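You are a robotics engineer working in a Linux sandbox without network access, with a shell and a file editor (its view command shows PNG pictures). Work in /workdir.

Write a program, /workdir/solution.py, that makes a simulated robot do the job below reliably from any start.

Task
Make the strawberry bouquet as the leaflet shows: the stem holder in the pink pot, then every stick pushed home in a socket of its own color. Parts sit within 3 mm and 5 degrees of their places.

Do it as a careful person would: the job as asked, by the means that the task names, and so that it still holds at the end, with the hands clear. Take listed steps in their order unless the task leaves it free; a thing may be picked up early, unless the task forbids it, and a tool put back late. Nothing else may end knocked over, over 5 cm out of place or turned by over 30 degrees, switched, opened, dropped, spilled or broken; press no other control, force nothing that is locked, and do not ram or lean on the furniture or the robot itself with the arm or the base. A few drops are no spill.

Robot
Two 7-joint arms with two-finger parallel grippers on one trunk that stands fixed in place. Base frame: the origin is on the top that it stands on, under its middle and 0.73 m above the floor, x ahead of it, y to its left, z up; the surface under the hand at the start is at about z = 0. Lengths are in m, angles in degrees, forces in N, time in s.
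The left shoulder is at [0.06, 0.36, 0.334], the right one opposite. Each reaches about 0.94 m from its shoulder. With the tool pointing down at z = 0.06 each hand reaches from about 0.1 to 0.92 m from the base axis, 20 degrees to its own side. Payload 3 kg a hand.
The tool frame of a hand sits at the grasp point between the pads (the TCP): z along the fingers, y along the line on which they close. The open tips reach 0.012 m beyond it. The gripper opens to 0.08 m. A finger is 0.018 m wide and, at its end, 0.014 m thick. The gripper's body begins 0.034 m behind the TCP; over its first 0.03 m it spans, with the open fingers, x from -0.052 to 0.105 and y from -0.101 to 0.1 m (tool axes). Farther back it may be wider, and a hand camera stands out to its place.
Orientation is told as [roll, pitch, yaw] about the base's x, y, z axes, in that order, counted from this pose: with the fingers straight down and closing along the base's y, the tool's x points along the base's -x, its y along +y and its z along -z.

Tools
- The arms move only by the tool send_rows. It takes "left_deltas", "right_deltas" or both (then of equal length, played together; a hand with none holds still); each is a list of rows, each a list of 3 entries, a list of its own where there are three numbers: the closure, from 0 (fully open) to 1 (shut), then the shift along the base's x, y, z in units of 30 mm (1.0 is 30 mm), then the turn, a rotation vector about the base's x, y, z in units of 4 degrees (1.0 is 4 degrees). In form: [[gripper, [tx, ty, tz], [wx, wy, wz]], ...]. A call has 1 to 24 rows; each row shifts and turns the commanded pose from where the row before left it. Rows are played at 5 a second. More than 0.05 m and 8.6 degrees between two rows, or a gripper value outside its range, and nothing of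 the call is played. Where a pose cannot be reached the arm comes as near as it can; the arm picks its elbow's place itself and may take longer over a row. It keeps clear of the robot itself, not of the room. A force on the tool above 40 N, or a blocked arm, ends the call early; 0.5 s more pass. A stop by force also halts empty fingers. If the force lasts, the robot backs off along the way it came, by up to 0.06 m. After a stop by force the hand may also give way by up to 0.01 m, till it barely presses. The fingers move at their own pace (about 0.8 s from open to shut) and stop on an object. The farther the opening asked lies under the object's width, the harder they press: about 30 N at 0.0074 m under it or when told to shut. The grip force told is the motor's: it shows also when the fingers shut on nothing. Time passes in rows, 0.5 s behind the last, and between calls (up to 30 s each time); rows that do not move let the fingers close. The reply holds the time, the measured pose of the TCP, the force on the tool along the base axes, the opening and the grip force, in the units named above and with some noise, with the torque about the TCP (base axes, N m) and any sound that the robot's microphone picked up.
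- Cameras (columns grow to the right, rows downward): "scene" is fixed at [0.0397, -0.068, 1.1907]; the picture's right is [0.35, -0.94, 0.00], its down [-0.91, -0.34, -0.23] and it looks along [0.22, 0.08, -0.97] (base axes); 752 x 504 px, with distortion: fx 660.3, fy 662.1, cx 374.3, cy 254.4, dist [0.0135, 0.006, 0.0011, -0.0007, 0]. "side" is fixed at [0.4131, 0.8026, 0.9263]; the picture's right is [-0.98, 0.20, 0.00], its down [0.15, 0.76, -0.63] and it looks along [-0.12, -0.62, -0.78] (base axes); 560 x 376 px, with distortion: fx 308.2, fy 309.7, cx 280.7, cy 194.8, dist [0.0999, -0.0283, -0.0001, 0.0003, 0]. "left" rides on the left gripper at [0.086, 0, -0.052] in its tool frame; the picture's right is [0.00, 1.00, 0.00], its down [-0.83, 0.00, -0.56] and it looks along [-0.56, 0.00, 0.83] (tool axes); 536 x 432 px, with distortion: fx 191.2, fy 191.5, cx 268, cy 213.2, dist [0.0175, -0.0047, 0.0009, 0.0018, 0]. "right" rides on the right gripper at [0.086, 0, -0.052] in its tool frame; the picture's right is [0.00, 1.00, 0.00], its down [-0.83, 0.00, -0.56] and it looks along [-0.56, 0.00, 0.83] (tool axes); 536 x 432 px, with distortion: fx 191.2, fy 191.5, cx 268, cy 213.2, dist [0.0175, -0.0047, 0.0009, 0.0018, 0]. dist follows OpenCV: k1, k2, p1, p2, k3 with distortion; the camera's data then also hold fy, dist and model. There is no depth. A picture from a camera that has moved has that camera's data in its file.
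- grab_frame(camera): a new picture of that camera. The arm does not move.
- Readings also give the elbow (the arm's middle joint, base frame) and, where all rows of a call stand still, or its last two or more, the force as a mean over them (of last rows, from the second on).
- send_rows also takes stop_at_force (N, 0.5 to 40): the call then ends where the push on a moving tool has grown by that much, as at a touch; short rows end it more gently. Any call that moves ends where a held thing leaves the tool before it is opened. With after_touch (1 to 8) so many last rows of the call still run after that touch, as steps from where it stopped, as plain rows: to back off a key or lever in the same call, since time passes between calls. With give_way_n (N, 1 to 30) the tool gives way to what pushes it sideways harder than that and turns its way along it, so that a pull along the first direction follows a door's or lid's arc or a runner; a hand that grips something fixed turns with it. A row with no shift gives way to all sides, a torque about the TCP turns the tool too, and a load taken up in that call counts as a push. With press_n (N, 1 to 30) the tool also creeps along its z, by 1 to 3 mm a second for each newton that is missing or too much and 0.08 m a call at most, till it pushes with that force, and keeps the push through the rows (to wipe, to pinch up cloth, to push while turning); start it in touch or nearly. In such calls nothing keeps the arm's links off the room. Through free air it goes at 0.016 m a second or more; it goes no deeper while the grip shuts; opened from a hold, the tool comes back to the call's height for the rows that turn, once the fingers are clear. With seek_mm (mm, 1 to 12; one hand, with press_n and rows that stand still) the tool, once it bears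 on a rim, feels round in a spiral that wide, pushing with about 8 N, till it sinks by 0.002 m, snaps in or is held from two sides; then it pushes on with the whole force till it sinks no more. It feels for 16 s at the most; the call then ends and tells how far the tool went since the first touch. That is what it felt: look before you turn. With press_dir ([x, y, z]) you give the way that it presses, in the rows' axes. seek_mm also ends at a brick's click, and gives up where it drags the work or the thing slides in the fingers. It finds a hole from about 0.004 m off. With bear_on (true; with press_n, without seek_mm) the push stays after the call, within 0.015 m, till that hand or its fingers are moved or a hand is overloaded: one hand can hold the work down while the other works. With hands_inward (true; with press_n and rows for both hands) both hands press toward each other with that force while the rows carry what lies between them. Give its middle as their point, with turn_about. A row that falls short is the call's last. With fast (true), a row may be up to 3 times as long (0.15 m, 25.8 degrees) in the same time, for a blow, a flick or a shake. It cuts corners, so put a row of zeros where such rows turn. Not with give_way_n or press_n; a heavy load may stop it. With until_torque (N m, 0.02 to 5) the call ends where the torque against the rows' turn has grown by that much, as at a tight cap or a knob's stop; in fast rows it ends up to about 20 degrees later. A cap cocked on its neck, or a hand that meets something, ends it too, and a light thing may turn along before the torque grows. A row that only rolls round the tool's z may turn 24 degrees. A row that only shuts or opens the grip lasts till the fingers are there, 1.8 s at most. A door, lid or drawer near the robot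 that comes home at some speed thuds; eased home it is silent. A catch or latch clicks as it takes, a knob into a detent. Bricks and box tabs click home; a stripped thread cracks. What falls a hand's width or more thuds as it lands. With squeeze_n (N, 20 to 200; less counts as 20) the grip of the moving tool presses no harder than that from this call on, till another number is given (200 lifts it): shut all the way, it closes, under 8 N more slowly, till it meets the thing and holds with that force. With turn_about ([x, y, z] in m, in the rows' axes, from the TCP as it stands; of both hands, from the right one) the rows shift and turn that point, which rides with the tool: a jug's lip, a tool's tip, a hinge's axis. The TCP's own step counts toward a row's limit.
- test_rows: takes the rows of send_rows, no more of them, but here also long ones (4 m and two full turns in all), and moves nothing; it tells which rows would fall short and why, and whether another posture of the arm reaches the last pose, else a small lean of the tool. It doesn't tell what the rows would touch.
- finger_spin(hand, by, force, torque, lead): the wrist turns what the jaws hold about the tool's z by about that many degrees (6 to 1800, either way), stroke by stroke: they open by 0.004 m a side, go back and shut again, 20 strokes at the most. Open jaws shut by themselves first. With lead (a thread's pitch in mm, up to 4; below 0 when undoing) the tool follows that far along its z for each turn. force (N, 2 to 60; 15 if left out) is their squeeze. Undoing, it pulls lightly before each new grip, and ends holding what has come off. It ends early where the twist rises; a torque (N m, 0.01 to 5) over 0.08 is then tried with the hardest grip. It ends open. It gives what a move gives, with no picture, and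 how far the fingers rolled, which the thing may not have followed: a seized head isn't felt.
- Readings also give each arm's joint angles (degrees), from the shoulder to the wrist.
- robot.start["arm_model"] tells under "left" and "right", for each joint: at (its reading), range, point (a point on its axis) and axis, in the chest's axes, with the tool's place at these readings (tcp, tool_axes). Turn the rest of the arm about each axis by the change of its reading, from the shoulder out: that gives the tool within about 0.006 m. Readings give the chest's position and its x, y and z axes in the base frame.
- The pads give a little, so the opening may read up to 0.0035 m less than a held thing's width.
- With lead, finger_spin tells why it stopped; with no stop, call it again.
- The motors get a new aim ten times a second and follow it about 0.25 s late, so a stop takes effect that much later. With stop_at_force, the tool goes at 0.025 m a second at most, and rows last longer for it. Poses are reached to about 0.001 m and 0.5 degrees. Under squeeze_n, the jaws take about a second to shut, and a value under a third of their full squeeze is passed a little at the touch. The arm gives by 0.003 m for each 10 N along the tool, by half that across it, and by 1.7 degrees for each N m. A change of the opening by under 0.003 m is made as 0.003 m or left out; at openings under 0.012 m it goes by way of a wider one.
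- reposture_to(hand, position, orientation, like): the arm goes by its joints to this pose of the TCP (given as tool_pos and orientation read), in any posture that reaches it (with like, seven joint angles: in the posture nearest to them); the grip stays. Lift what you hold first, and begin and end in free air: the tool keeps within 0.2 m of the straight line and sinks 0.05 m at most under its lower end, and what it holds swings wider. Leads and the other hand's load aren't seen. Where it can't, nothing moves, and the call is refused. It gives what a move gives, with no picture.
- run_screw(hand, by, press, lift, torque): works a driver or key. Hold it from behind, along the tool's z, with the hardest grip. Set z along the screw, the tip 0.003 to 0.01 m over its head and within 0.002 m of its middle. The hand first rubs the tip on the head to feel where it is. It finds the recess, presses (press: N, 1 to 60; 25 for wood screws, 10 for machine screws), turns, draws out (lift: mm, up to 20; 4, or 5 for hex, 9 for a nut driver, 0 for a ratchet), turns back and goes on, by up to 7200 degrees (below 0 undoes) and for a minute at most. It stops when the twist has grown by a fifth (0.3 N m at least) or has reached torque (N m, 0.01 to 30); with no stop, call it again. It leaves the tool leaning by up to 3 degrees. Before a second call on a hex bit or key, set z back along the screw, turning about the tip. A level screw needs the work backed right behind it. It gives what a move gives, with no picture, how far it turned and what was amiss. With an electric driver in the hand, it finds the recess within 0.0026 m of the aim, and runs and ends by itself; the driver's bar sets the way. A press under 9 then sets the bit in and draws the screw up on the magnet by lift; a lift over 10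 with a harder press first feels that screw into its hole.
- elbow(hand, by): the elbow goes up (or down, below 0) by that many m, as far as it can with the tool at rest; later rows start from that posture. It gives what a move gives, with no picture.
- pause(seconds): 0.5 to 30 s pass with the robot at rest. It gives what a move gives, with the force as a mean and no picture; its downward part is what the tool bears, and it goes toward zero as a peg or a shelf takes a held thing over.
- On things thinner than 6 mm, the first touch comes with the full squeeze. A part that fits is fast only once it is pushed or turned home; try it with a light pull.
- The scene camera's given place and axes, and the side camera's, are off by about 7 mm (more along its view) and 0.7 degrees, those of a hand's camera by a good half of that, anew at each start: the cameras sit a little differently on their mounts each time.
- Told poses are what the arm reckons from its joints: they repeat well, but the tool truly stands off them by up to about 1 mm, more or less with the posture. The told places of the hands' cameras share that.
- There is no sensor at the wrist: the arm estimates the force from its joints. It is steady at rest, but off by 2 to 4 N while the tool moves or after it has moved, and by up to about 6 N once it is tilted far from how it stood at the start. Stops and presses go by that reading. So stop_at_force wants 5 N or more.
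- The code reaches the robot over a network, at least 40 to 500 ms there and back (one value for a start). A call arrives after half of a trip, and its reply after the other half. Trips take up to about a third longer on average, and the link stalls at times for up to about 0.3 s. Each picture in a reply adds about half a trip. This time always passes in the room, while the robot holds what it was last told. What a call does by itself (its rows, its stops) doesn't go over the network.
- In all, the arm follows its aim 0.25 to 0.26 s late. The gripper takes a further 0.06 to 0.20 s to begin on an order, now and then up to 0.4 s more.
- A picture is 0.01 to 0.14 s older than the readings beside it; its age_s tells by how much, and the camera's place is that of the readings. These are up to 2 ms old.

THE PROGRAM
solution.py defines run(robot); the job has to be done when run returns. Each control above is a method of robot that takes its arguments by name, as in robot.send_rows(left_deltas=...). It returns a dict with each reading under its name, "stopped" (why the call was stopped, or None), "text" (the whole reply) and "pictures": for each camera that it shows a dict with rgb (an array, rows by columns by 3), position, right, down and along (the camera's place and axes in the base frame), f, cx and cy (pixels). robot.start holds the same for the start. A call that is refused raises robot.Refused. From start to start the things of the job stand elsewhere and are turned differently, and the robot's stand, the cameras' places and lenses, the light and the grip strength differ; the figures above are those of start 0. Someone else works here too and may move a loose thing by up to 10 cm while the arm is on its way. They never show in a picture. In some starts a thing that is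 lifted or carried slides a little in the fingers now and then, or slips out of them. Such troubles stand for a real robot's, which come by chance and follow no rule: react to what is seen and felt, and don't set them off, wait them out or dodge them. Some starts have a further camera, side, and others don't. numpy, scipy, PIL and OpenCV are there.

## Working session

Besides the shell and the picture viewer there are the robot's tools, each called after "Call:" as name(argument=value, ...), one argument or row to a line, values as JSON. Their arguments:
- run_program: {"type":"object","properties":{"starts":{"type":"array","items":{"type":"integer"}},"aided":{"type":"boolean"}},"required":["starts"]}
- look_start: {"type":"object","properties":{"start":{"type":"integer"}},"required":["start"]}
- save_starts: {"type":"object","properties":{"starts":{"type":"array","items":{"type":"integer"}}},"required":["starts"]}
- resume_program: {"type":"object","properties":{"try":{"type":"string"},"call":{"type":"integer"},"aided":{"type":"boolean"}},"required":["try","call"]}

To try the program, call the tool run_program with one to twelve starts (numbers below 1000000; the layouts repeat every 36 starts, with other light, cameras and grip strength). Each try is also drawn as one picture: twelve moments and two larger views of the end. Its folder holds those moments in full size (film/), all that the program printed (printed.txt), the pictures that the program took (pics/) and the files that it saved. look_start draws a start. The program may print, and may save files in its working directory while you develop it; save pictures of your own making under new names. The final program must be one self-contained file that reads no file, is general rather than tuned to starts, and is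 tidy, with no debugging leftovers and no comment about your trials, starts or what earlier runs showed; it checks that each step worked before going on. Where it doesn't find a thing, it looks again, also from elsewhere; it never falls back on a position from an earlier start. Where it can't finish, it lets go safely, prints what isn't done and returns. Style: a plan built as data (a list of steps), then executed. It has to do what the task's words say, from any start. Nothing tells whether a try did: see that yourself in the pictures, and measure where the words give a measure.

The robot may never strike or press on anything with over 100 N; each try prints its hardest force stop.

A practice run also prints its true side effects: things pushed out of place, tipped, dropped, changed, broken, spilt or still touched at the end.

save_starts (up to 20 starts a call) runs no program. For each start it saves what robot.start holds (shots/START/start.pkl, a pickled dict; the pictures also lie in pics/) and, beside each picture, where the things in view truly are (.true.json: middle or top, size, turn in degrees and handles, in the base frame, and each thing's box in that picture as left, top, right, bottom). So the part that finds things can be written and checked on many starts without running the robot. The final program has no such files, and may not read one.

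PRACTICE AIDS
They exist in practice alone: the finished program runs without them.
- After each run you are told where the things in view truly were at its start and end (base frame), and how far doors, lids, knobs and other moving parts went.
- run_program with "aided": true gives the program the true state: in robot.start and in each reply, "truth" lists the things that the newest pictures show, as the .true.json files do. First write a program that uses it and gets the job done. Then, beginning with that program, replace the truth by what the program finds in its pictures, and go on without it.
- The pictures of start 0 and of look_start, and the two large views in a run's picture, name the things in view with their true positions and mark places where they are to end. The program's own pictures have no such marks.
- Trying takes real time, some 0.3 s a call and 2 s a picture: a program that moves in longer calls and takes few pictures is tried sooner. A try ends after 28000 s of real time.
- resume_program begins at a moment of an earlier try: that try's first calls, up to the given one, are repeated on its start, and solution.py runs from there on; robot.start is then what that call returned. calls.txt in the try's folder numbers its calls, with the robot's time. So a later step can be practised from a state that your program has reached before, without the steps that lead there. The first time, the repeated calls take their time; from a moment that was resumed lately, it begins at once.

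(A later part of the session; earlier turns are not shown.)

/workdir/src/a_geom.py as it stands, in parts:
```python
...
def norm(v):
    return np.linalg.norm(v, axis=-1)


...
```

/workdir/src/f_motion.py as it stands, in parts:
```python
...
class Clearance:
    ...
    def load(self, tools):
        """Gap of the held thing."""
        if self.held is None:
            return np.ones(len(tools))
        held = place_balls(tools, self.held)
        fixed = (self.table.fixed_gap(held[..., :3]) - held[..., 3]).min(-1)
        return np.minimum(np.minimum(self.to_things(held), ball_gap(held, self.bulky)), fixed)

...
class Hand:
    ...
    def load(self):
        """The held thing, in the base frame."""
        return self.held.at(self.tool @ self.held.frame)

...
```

```bash
cd /workdir; sed -n 170,256p runs/018_start65/log.txt | cut -c1-170
```

```text
1095     see#168 pot  ev 0.75 [] d [1.0,-0.5,-0.1] 0deg err [0.7,0.0,-0.1]
1095     see#168 holder  ev 0.44 [] d [0.1,0.0,0.1] 0deg err [0.7,0.2,-0.3]
1095     off [-1.1,-0.1,5.2] ang 0.2
1100     touch short 8.4
1105     stands#169 True ev 0.77 [.85,.61,.89] lean 2.4 roll -2.6 err [0.4,-0.5,-1.7] tilt -1
1105   PICK right pink [.328,.269,.091] set [0,-10,60,0,4,0,8] cost 0.6 exit 1 call 592
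1120     see#170 pink  ev 0.55 [.58,.5,.82] d [-0.3,-0.3,0.0] 0deg err [-1.5,0.4,0.2] tilt -0
1126     shut 32.6 of 35.0
1134     hold#171 was 0.57 ev 0.64 [.56,.8,.82] at [-0.1,0.1,3.5] tip [-14.8,-0.4,87.9] err [0.2,-0.3,-1.4] tilt -1 dtip [0.0,0.1,0.8] TIP
1134   INSERT right 13 cost 0.0 call 603
1141     hold#172 was 0.70 ev 0.72 [.67,.81,.84] dtip [-0.2,0.1,0.2] 
1141     see#172 pot  ev 0.75 [] d [0.0,-1.2,-0.1] 0deg err [-0.3,-0.8,-0.1]
1141     see#172 holder  ev 0.35 [] d [0.2,-0.1,0.1] 0deg err [-0.1,-0.6,-0.3]
1144     hold#173 was 0.65 ev 0.69 [.68,.7,.83] dtip [-0.4,-0.1,0.3] 
1144     see#173 pot  ev 0.81 [] d [0.1,-0.9,-0.2] 0deg err [-0.1,-0.5,-0.2]
1144     see#173 holder  ev 0.36 [] d [0.2,-0.2,0.2] 0deg err [0.0,-0.4,-0.4]
1144     off [0.2,0.4,4.6] ang 0.3
1148     touch short 7.4
1153     stands#174 True ev 0.58 [.63,.5,.85] lean 2.4  err [0.3,-0.3,-1.3] tilt -0
1153   PICK left pink [.331,.213,.092] set [0,-10,0,0,4,0,8] cost 0.7 exit 1 call 614
1167     see#175 pink  ev 0.66 [.73,.5,.6] d [-0.1,0.7,0.2] 1deg err [-0.5,1.0,0.8] tilt -0
1173     shut 32.9 of 35.0
1181     hold#176 was 0.50 ev 0.70 [.69,.71,.65] at [-1.1,0.3,3.1] tip [-14.4,-1.0,87.7] err [0.0,0.8,0.8] tilt 1 dtip [0.3,-1.2,0.3] TIP
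1181   INSERT left 14 cost 0.1 call 625
1189     hold#177 was 0.50 ev 0.68 [.68,.69,.81] dtip [-1.1,-1.2,0.3] 
1189     see#177 pot  ev 0.80 [] d [0.3,-1.2,0.1] 0deg err [0.0,-0.8,0.1]
1189     see#177 holder  ev 0.38 [] d [0.5,-0.3,0.1] 0deg err [0.4,0.2,-0.4]
1192     hold#178 was 0.50 ev 0.65 [.67,.6,.75] dtip [-0.3,-1.5,0.4] 
1192     see#178 pot  ev 0.82 [] d [0.6,-0.7,-0.1] 0deg err [0.4,-0.3,-0.1]
1192     see#178 holder  ev 0.39 [] d [0.7,-0.3,0.2] 0deg err [0.9,0.6,-0.4]
1192     off [0.0,0.5,4.9] ang 0.5
1196     touch short 9.5
1199     stands#179 True ev 0.56 [.59,.51,.82] lean 3.9  err [-0.2,0.9,-2.0] tilt 0
1199   PICK left pink [.272,.15,.091] set [0,-10,300,0,4,0,8] cost 0.7 exit 1 call 637
1215     see#180 pink  ev 0.67 [.76,.5,.63] d [0.8,0.4,0.7] 0deg err [0.2,1.8,0.9] tilt 1
1221     shut 31.7 of 35.0
1228     hold#181 was 0.35 ev 0.56 [.5,.68,.77] at [-1.0,0.4,3.1] tip [-15.6,-1.4,87.5] err [0.1,0.7,0.7] tilt -0 dtip [-0.3,-1.2,-0.1] TIP
1228   INSERT left 15 cost 0.1 call 649
1236     hold#182 was 0.60 ev 0.67 [.67,.68,.77] dtip [-3.4,0.1,0.1] 
1236     see#182 pot  ev 0.70 [] d [1.3,0.6,0.1] 0deg err [1.0,1.0,0.1]
1236     see#182 holder  ev 0.38 [] d [0.2,0.2,0.1] 0deg err [0.8,1.1,0.0]
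1239     hold#183 was 0.53 ev 0.60 [.58,.65,.77] dtip [-4.0,0.1,0.1] 
1239     see#183 pot  ev 0.77 [] d [1.3,0.1,0.0] 0deg err [1.1,0.5,-0.1]
1239     see#183 holder  ev 0.40 [] d [0.4,-0.2,0.1] 0deg err [1.1,0.4,-0.3]
1239     off [0.5,1.4,4.3] ang 0.1
1243     touch short 9.7
1248     stands#184 True ev 0.65 [.72,.5,.81] lean 3.7  err [1.3,0.5,-2.0] tilt -0
1248   PICK right pink [.269,.213,.092] set [0,-20,30,0,4,0,8] cost 0.6 exit 1 call 660
1260     see#185 pink  ev 0.61 [.66,.5,.79] d [0.1,-0.5,0.4] 0deg err [-1.0,0.4,0.8] tilt 0
1266     shut 32.2 of 35.0
1273     hold#186 was 0.51 ev 0.58 [.51,.73,.82] at [-1.9,0.3,3.3] tip [-31.4,-0.5,83.7] err [-0.4,-0.2,-1.0] tilt -0 dtip [-0.8,-0.3,1.1] TIP
1273   INSERT right 9 cost 0.1 call 671
1277     hold#187 was 0.65 ev 0.74 [.73,.75,.86] dtip [-2.6,0.1,-0.8] 
1277     see#187 pot  ev 0.64 [] d [0.5,-0.5,-0.2] 0deg err [0.2,-0.1,-0.2]
1277     see#187 holder  ev 0.38 [] d [0.0,-0.2,0.0] 0deg err [0.0,0.0,-0.9]
1280     hold#188 was 0.63 ev 0.72 [.73,.71,.85] dtip [-2.6,0.2,-0.8] 
1280     see#188 pot  ev 0.73 [] d [0.9,0.2,-0.2] 0deg err [0.6,0.6,-0.2]
1280     see#188 holder  ev 0.35 [] d [0.2,-0.1,0.0] 0deg err [0.5,0.5,-0.9]
1280     off [0.2,0.7,5.7] ang 0.9
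1284     touch short 8.7
1289     stands#189 True ev 0.56 [.59,.5,.83] lean 2.4  err [-0.9,0.9,-1.8] tilt -1
1289   PICK left pink [.571,.344,.018] set [0,60,165,0,4,0,8] cost 3.4 exit 1 call 681
1300     see#190 pink  ev 0.83 [.81,.86,.83] d [0.2,-0.6,-0.6] 0deg err [0.1,-0.3,1.7] tilt -0
1306     shut 33.1 of 35.0
1327     see#191 pink  ev 0.54 [.62,.38,.84] d [-0.4,-1.5,0.4] 1deg err [-1.0,0.0,-0.3] tilt 1
1327   TAKE right pink [.431,-.048,.372] set [55,-90,105,0,2,0,9] cost 5.4 exit None call 697
1333     shut 2.4 of 4.0
1359     see#192 pink  ev 0.60 [.65,.5,.79] d [-0.4,-0.7,-0.1] 0deg err [-1.2,-1.5,-0.8] tilt 0
1359   TAKE left pink [.321,.008,.364] set [0,-20,285,0,4,0,8] cost 1.5 exit None call 710
1365     shut 30.7 of 35.0
1376     hold#193 was 0.15 ev 0.65 [.61,.73,.84] at [-0.4,0.7,1.7] tip [-28.7,1.3,82.6] err [-0.6,0.7,-0.3] tilt 1 dtip [-0.6,1.7,-0.7] TIP
1376   INSERT left 16 cost 0.1 call 717
1387     hold#194 was 0.53 ev 0.61 [.53,.76,.79] dtip [-0.2,-0.7,0.4] 
1387     see#194 pot  ev 0.67 [] d [0.8,-0.3,0.1] 0deg err [0.5,0.1,0.1]
1387     see#194 holder  ev 0.33 [] d [0.1,-0.1,-0.1] 0deg err [0.3,0.1,-0.7]
1390     hold#195 was 0.49 ev 0.58 [.56,.63,.79] dtip [-2.2,-0.5,-0.1] 
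1390     see#195 pot  ev 0.68 [] d [0.7,-0.3,0.0] 0deg err [0.4,0.1,0.0]
1390     see#195 holder  ev 0.36 [] d [0.1,0.2,0.1] 0deg err [0.3,0.4,-0.5]
1390     off [0.0,0.6,5.6] ang 0.2
1394     touch short 8.1
1398     stands#196 True ev 0.61 [.66,.5,.8] lean 4.1  err [1.1,0.2,-2.5] tilt 0
1398   PICK right pink [.331,.305,.047] set [40,90,165,0,2,0,9] cost 3.7 exit 1 call 730
1409     see#197 pink  ev 0.69 [.6,.88,.5] d [-0.1,-1.1,-0.2] 0deg err [-0.8,0.5,0.7] tilt -0
1415     shut 2.6 of 4.0
1430     see#198 pink  ev 0.66 [.73,.5,.84] d [-0.6,1.0,-0.2] 0deg err [-0.3,-0.5,0.2] tilt 0
1430   TAKE left pink [.358,-.004,.321] set [0,-10,165,0,4,0,8] cost 1.0 exit None call 746
1437     shut 31.2 of 35.0
```

```bash
cd /workdir; cat src/g_work.py
```

```text
# Where each hand's camera stands in a survey: x, y and which way it is turned.
STATIONS = {"left": [(0.42, 0.53, -10), (0.28, 0.49, 20), (0.27, 0.31, 0), (0.42, 0.30, -50), (0.41, 0.12, -80),
                     (0.24, 0.14, -30), (0.34, 0.0, 30)],
            "right": [(0.42, -0.40, 10), (0.27, -0.38, 0), (0.24, -0.20, 25), (0.42, -0.20, 60), (0.41, -0.01, 90),
                      (0.22, -0.04, 40), (0.35, 0.08, -20)]}
SURVEY_HEIGHT = 0.295
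SEEN = 0.25  # the evidence from which on a thing counts as seen


def aimed_cameras(spots, target, yaws):
    """Tool poses that put the camera on the spots, looking at the target."""
    along = unit(target - spots)
    down = unit(across(heading(yaws), along))
    return pose(spots, np.stack([np.cross(down, along), down, along], -1)) @ invert(CAMERA_MOUNT)


def backdrop(eyes, points):
    """Where the lines of sight through the points meet the table's top; far away if they don't."""
    rays = unit(points - eyes)
    return eyes + rays * eyes[..., 2:] / np.maximum(-rays[..., 2:], 0.01)


def held_up(hand, reason):
    """A move that the robot refused has touched nothing."""
    return (Detour if reason.startswith("refused") else Setback)(f"the {hand.name} hand was held up ({reason})")


def best_fit(trials, reaches):
    """Fits each thing to its picture.  Returns the one borne out best, the first being favoured, and its evidence."""
    rated = []
    for thing, view in trials:
        fit([thing], [view], reaches)
        rated.append((thing, evidence(thing, view)))
    return max(rated, key=lambda pair: pair[1] * (1.15 if pair is rated[0] else 1))


def jostled(frame):
    """The frame, and the same a little off in each direction."""
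    return [frame, *shifted(frame, np.vstack([np.eye(3), -np.eye(3)]) * 6 * MM)]


class Workplace:
    """The robot, together with what it knows of the table."""

    def __init__(self, robot):
        self.robot, self.readings = robot, robot.start
        self.hands = {name: Hand(self, name) for name in HANDS}
        self.cameras = {name: Camera() for name in HANDS}
        self.table = Table(*green_extent([View(picture, Camera()) for picture in robot.start["pictures"].values()]))

    def call(self, control, **arguments):
        try:
            self.readings = getattr(self.robot, control)(**arguments)
        except self.robot.Refused as refusal:
            return f"refused: {refusal}"
        for hand in self.hands.values():
            if hand.held and (hand.opening < EMPTY or f"({hand.name} hand): the held thing left" in str(self.readings["stopped"])):
                hand.held, hand.closure = None, 1 - hand.opening / FULL_OPENING
                raise Setback(f"the {hand.name} hand has lost its load")
        return self.readings["stopped"]

    def other(self, hand):
        return self.hands[OTHER[hand.name]]

    def clearance(self, hand, things=None):
        return Clearance(hand.arm, self.table, self.table.obstacles() if things is None else things, hand.opening,
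                         self.other(hand).balls(), hand.held and hand.held.balls())

    def travel(self, hand, posture, things=None):
        if hand.arm.apart(hand.posture, posture) < 8 * MM:
            return
        route = self.clearance(hand, things).route(hand.posture, posture)
        if route is None:
            raise Detour(f"the {hand.name} hand has no clear way")
        for waypoint in route:
            stopped = hand.swing(waypoint)
            if stopped:
                raise held_up(hand, stopped)

    def park(self, hand, things=None):
        self.travel(hand, rest_posture(hand.arm), things)

    def go_to_any(self, hand, tools, costs, things=None):
        """Goes to the cheapest of the tool poses that is in free air and can be reached.  Tells if there was one."""
        clear = self.clearance(hand, things)
        roomy = np.nonzero(np.min([*clear.hand(tools, hand.opening), clear.load(tools)], 0) > 12 * MM)[0]
        index, postures, strain = clear.postures_for(tools[roomy], hand.posture, 10 * DEG, 1)
        for posture in postures[np.argsort(0.5 * strain + costs[roomy[index]])[:12:4]]:
            with suppress(Detour):
                self.travel(hand, posture, things)
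                return True
        return False

    def look(self, hand, without=None):
        """A picture from the hand's camera, less its own gripper; its place is reckoned from the tool's."""
        view = View(self.robot.grab_frame(camera=hand.name)["pictures"][hand.name], self.cameras[hand.name])
        view.told = hand.tool @ CAMERA_MOUNT
        view.hide_gripper(hand.tool, hand.opening)
        loads = [some.load.balls() for some in self.hands.values() if some.held and some is not without]
        view.bodies = np.vstack([POLE, self.other(hand).arm.balls(self.other(hand).posture, self.other(hand).opening),
                                 hand.balls()[:15], *loads])
        return view

    def look_from(self, hand, spot, target, yaw, things):
        """A picture from the nearest viewpoint that can be reached, or None."""
        toward_middle = -np.sign(spot[1])
        changes = grid([0, -0.04, 0.04], np.array([0, 0.05, 0.1]) * toward_middle, [0, 0.03, 0.06, 0.1, 0.15, 0.2],
                       np.array([0, -25, 25, -55, 55, -90, 90]) * DEG)
        tools = aimed_cameras(spot + changes[:, :3], target, yaw + changes[:, 3])
        if not self.go_to_any(hand, tools, 15 * norm(changes[:, :3]) + 0.5 * np.abs(changes[:, 3]), things):
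            return None
        view = self.look(hand)
        view.paint_balls(view.open, view.bodies, MM)
        return view

    def survey(self):
        """Looks over the whole table, from places that differ a little each time, and models it anew."""
        things, views = np.vstack([self.table.obstacles(), self.table.unseen()]), []
        for hand in sorted(self.hands.values(), key=lambda hand: hand.held is not None):
            self.park(hand)
        for hand in self.hands.values():
            for x, y, yaw in STATIONS[hand.name] + RANDOM.uniform(-1, 1, (7, 3)) * [0.02, 0.02, 20]:
                target = self.table.middle + [x, y, 0]
                views.append(self.look_from(hand, target + EZ * SURVEY_HEIGHT, target, yaw * DEG, things))
            self.park(hand, things)
        in_hand = [hand.held for hand in self.hands.values() if hand.held]
        self.table = read_table(list(filter(None, views)), in_hand, self.table)

    def shown(self, thing, view, twin=None):
        """The picture, less the parts where the robot or other things hide this one."""
        return view.clear_for(twin or thing, np.vstack([self.table.obstacles(thing), view.bodies]))

    def stands(self, stick, view):
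        """Fits a stick that was just pushed home to the picture, and tells if it leans no more than its socket allows."""
        view, upright = self.shown(stick, view), stick.axis
        fit([stick], [view], (7, 4, 2.5, 1.5))
        return evidence(stick, view) > SEEN and angle_between(stick.axis, upright) < 6 * DEG

    def spot(self, thing, view, guesses=(), play=None, needed=SEEN):
        """A twin of the thing where the picture shows it, near its frame or the guessed ones; or None.

        An arm's told pose is off by a little, differently in each posture, so a hand is steered by
        where its own camera shows a thing from close by.
        """
        play = play or (([3, 3, 2.5], [2, 2, 4]) if thing.kind else ([3, 3, 1], [0.2, 0.2, 2]))
        trials = [thing.at(frame).loosened(leeway(*play)) for frame in list(guesses) or [thing.frame]]
        best, borne_out = best_fit([(trial, self.shown(thing, view, trial)) for trial in trials], (7, 4, 2.5, 1.5))
        return best if borne_out > needed else None

    def spot_in_pot(self, view):
        """The seated holder as the picture shows it, going by the pot's rim, which the sticks hide least."""
        pot, holder = self.table.pot, self.table.holder
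        seen = self.spot(pot, view, needed=0.2)
        if seen is None or norm(seen.position - pot.position) > 8 * MM:
            raise Setback("the pot is not where it was seen")
        shift = self.spot(pot, view, play=(1, 0.2), needed=-1).position - pot.position
        return self.spot(holder, view, [shifted(holder.frame, shift)], (0.5, [0.2, 0.2, 1.2]), needed=-1)

    def refit_hold(self, hand, view, reaches, guesses=()):
        """The held thing fitted to the picture, and the picture with its place told in the tool's frame."""
        view = view.relative_to(hand.tool)
        return best_fit([(hand.held.at(frame), view) for frame in list(guesses) or [hand.held.frame]], reaches)[0], view

    def measure_hold(self, hand):
        """Finds out where the held stick's tip is, by looking at it before bare table."""
        things = np.vstack([self.table.obstacles(), POLE, *(some.arm.foot for some in self.hands.values())])
        clear = Clearance(None, self.table, things, 0, things[:0])
        for attempt in range(4):
            scale = RANDOM.uniform(min(attempt / 3, 0.6), 1, (600, 1))
            shifts, turns = (RANDOM.normal(0, size, (600, 3)) * scale for size in (0.1, 0.5))
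            tools = pose(hand.tool[:3, 3] + shifts, Rotation.from_rotvec(turns).as_matrix() @ hand.tool[:3, :3])
            eyes = place(tools, CAMERA_MOUNT[None, :3, 3])
            ground = backdrop(eyes, place(tools, np.linspace(hand.held.position, hand.held.tip, 4)[1:]))
            room = clear.to_points(np.linspace(0.7 * eyes + 0.3 * ground, ground, 16, axis=2))
            bare = ((unit(ground - eyes)[:, -1, 2] < -0.55) & (room[:, -1] > 0.025) & self.table.inside(ground[:, -1], 0.1)
                    & (ground[:, -1, 0] > 0.15) & (tools[:, 2, 3] < 0.55))
            costs = 10 * norm(shifts) + 2 * norm(turns) - 20 * room.sum(1)
            if bare.any() and self.go_to_any(hand, tools[bare], costs[bare]):
                view = self.look(hand)
                view.shaded = True
                trial, view = self.refit_hold(hand, view, (10, 6, 3, 2, 1.5), jostled(hand.held.frame))
                if evidence(trial, view) > SEEN and coloured(trial, view) > 0.45 and shows_tip(view, trial):
                    hand.confirmed = hand.confirmed + 1 if norm(trial.tip - hand.held.tip) < 2.5 * MM else 0
                    hand.held.frame = trial.frame
                    return
        raise Setback(f"the stick in the {hand.name} hand cannot be made out")

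    def has_slid(self, hand, view, by_tip):
        trial, view = self.refit_hold(hand, view, (4, 2.5, 1.5))
        gain = evidence(trial, view) - evidence(hand.held, view)
        return (hand.confirmed < 2 and norm(trial.tip - hand.held.tip) > 2.2 * MM
                and gain > (0.02 if by_tip and shows_tip(view, trial) else 0.1))
```

```bash
cd /workdir; cat > /tmp/h.py <<'E'
import pickle,numpy as np
R=pickle.load(open('runs/018_start65/rec.pkl','rb'))
t=0;n=0;last=None
for i,(c,kw,r) in enumerate(R['calls']):
    t=r.get('time_s',t)
    if c=='grab_frame':
        n+=1
        for x in r.get('truth',[]):
            if x['name'].startswith('pink s') and np.linalg.norm(np.array(x['centre'])-[.351,-.12,.108])<.015:
                k=(np.round(x['centre'],4).tolist(),x['tilt'])
                if k!=last: print(i+1,t,n,k); last=k
E
python3 /tmp/h.py
```

```text
730 1398.1 196 ([0.347, -0.116, 0.106], 36)
```

```bash
cd /workdir; python3 - <<'E'
import cv2
im=cv2.imread('runs/018_start65/film.png'); print(im.shape)
cv2.imwrite('v/a.png',cv2.resize(im[600:],None,fx=1.5,fy=1.5,interpolation=cv2.INTER_CUBIC))
E
cat > /tmp/h.py <<'E'
import pickle,numpy as np
R=pickle.load(open('runs/018_start65/rec.pkl','rb'))
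t=0;n=0;last=None
for i,(c,kw,r) in enumerate(R['calls']):
    t=r.get('time_s',t)
    if c=='grab_frame':
        n+=1
        if n>=196: print(n,t,[(np.round(x['centre'],3).tolist(),x['tilt']) for x in r.get('truth',[]) if x['name'].startswith('pink s') and np.linalg.norm(np.array(x['centre'])-[.351,-.12,.108])<.03])
E
python3 /tmp/h.py | head -30
```

```text
(1000, 1280, 3)
196 1398.1 [([0.347, -0.116, 0.106], 36)]
197 1409.6 [([0.347, -0.116, 0.106], 36)]
198 1430.9 [([0.347, -0.116, 0.106], 36)]
199 1446.8 [([0.347, -0.116, 0.106], 36)]
200 1451.5 [([0.347, -0.116, 0.106], 36)]
201 1454.5 [([0.347, -0.116, 0.106], 36)]
202 1463.6 [([0.347, -0.116, 0.106], 36)]
203 1475.3 [([0.347, -0.116, 0.106], 36)]
204 1500.8 [([0.347, -0.116, 0.106], 36)]
205 1518.0 [([0.347, -0.116, 0.106], 36)]
206 1523.5 [([0.347, -0.116, 0.106], 36)]
207 1526.6 [([0.347, -0.116, 0.106], 36)]
208 1535.8 [([0.347, -0.116, 0.106], 36)]
209 1540.5 [([0.347, -0.116, 0.106], 36)]
210 1559.8 [([0.347, -0.116, 0.106], 36)]
211 1576.1 [([0.347, -0.116, 0.106], 36)]
212 1582.3 [([0.347, -0.116, 0.106], 36)]
213 1585.1 [([0.347, -0.116, 0.106], 36)]
214 1586.8 [([0.347, -0.116, 0.106], 36)]
215 1589.8 [([0.347, -0.116, 0.106], 36)]
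216 1591.7 [([0.347, -0.116, 0.106], 36)]
217 1594.7 [([0.347, -0.116, 0.106], 36)]
218 1602.2 [([0.347, -0.116, 0.106], 36)]
219 1610.8 [([0.347, -0.116, 0.106], 36)]
220 1613.3 [([0.347, -0.116, 0.106], 36)]
221 1615.3 [([0.347, -0.116, 0.106], 36)]
222 1617.5 [([0.347, -0.116, 0.106], 36)]
223 1621.4 [([0.347, -0.116, 0.106], 36)]
224 1625.6 [([0.347, -0.116, 0.106], 36)]
225 1629.4 [([0.347, -0.116, 0.106], 36)]
```

View /workdir/v/a.png

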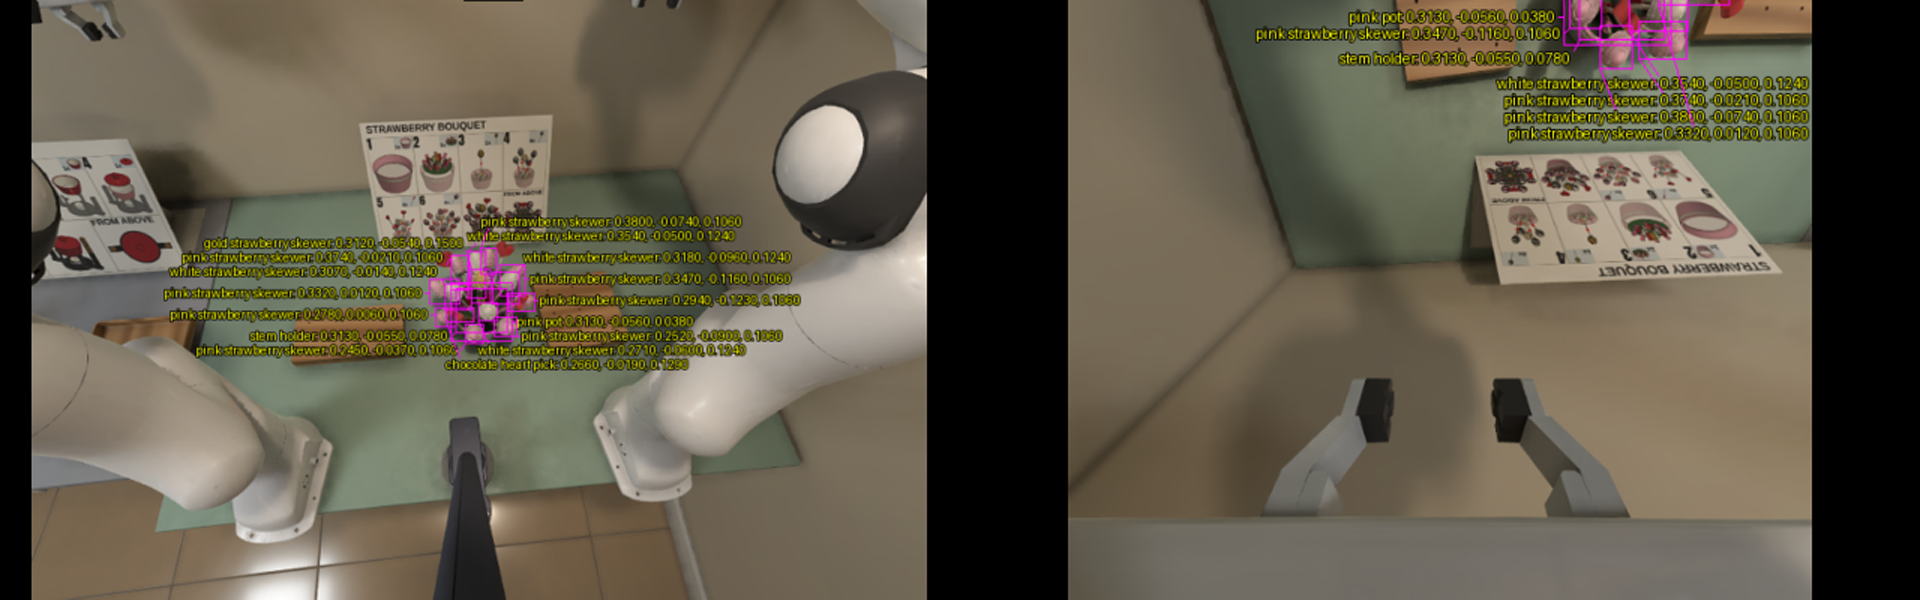

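```bash
cd /workdir; grep -n "Setback\|Another\|SURVEY\|stop:" runs/018_start62/log.txt | cut -c1-160; tail -42 runs/018_start62/log.txt | cut -c1-170
```

```text
1:41 SURVEY pics 1-14 sticks 17 loose 5 planted 0 seated False
12:Setback: a thing has moved.
13:138 SURVEY pics 19-32 sticks 17 loose 5 planted 0 seated True
52:Another way is needed: the stick has slid in the fingers.
65:300    stop: refused: it found no way there; nothing moved
66:Another way is needed: the left hand was held up (refused: it found no way there; nothing moved).
168:Another way is needed: the stick has slid in the fingers.
172:Another way is needed: the stick has slid in the fingers.
187:Setback: the right hand has lost its load.
188:726 SURVEY pics 97-110 sticks 17 loose 3 planted 10 seated True
254:Another way is needed: the stick has slid in the fingers.
288:Another way is needed: the stick has turned in the fingers.
290:Another way is needed: the stick cannot be made out between the hands.
292:Another way is needed: the stick has turned in the fingers.
294:Another way is needed: the stick has turned in the fingers.
1060     see#147 pink  ev 0.27 [.15,.5,.5] d [-1.5,-3.8,3.8] 10deg true ?
Another way is needed: the stick has turned in the fingers.
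1072     see#149 pink NOT SEEN ev 0.04 [.12,.5,.07] d [0.0,0.0,0.0] 0deg true ?
Another way is needed: the stick cannot be made out between the hands.
1082     see#150 pink  ev 0.16 [.12,.5,.32] d [-2.1,-9.9,8.9] 20deg true ?
Another way is needed: the stick has turned in the fingers.
1091     see#152 pink  ev 0.47 [.34,.74,.5] d [-3.6,-22.8,17.0] 30deg true ?
Another way is needed: the stick has turned in the fingers.
Traceback (most recent call last):
  File "solution.py", line 2479, in run
    try: _run(_Rec(robot))
         ~~~~^^^^^^^^^^^^^
  File "solution.py", line 2367, in run
    if not work_through(job, tries):
           ~~~~~~~~~~~~^^^^^^^^^^^^
  File "solution.py", line 2355, in work_through
    step.carry_out(job)
    ~~~~~~~~~~~~~~^^^^^
  File "solution.py", line 2338, in carry_out
    getattr(job, self.action)(*[self.kind] * (self.kind is not None))
    ~~~~~~~~~~~~~~~~~~~~~~~~~^^^^^^^^^^^^^^^^^^^^^^^^^^^^^^^^^^^^^^^^
  File "solution.py", line 2311, in plant_stick
    self.deliver(self.loaded)
    ~~~~~~~~~~~~^^^^^^^^^^^^^
  File "solution.py", line 2240, in deliver
    self.hand_over(hand, outlook.going_on)
    ~~~~~~~~~~~~~~^^^^^^^^^^^^^^^^^^^^^^^^
  File "solution.py", line 2117, in hand_over
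    ways = self.planner.hand_over(giver, going_on)
  File "solution.py", line 1944, in hand_over
    gap = np.min([*clear[hand].hand(tools[hand][some], 0.05, RUN_UP), clear[hand].load(tools[hand][some])], 0)
                   ~~~~~~~~~~~~~~~~^^^^^^^^^^^^^^^^^^^^^^^^^^^^^^^^^
  File "solution.py", line 1134, in hand
    gaps = hand_gaps(tools, opening, self.near(np.concatenate(corners, 1), 0.04 + way_in), way_in, shut_to)
                                     ~~~~~~~~~^^^^^^^^^^^^^^^^^^^^^^^^^^^^^^^^^^^^^^^^^^^
  File "solution.py", line 1119, in near
    low, high = points.reshape(-1, 3).min(0) - reach, points.reshape(-1, 3).max(0) + reach
                ~~~~~~~~~~~~~~~~~~~~~~~~~^^^
ValueError: zero-size array to reduction operation minimum which has no identity
```

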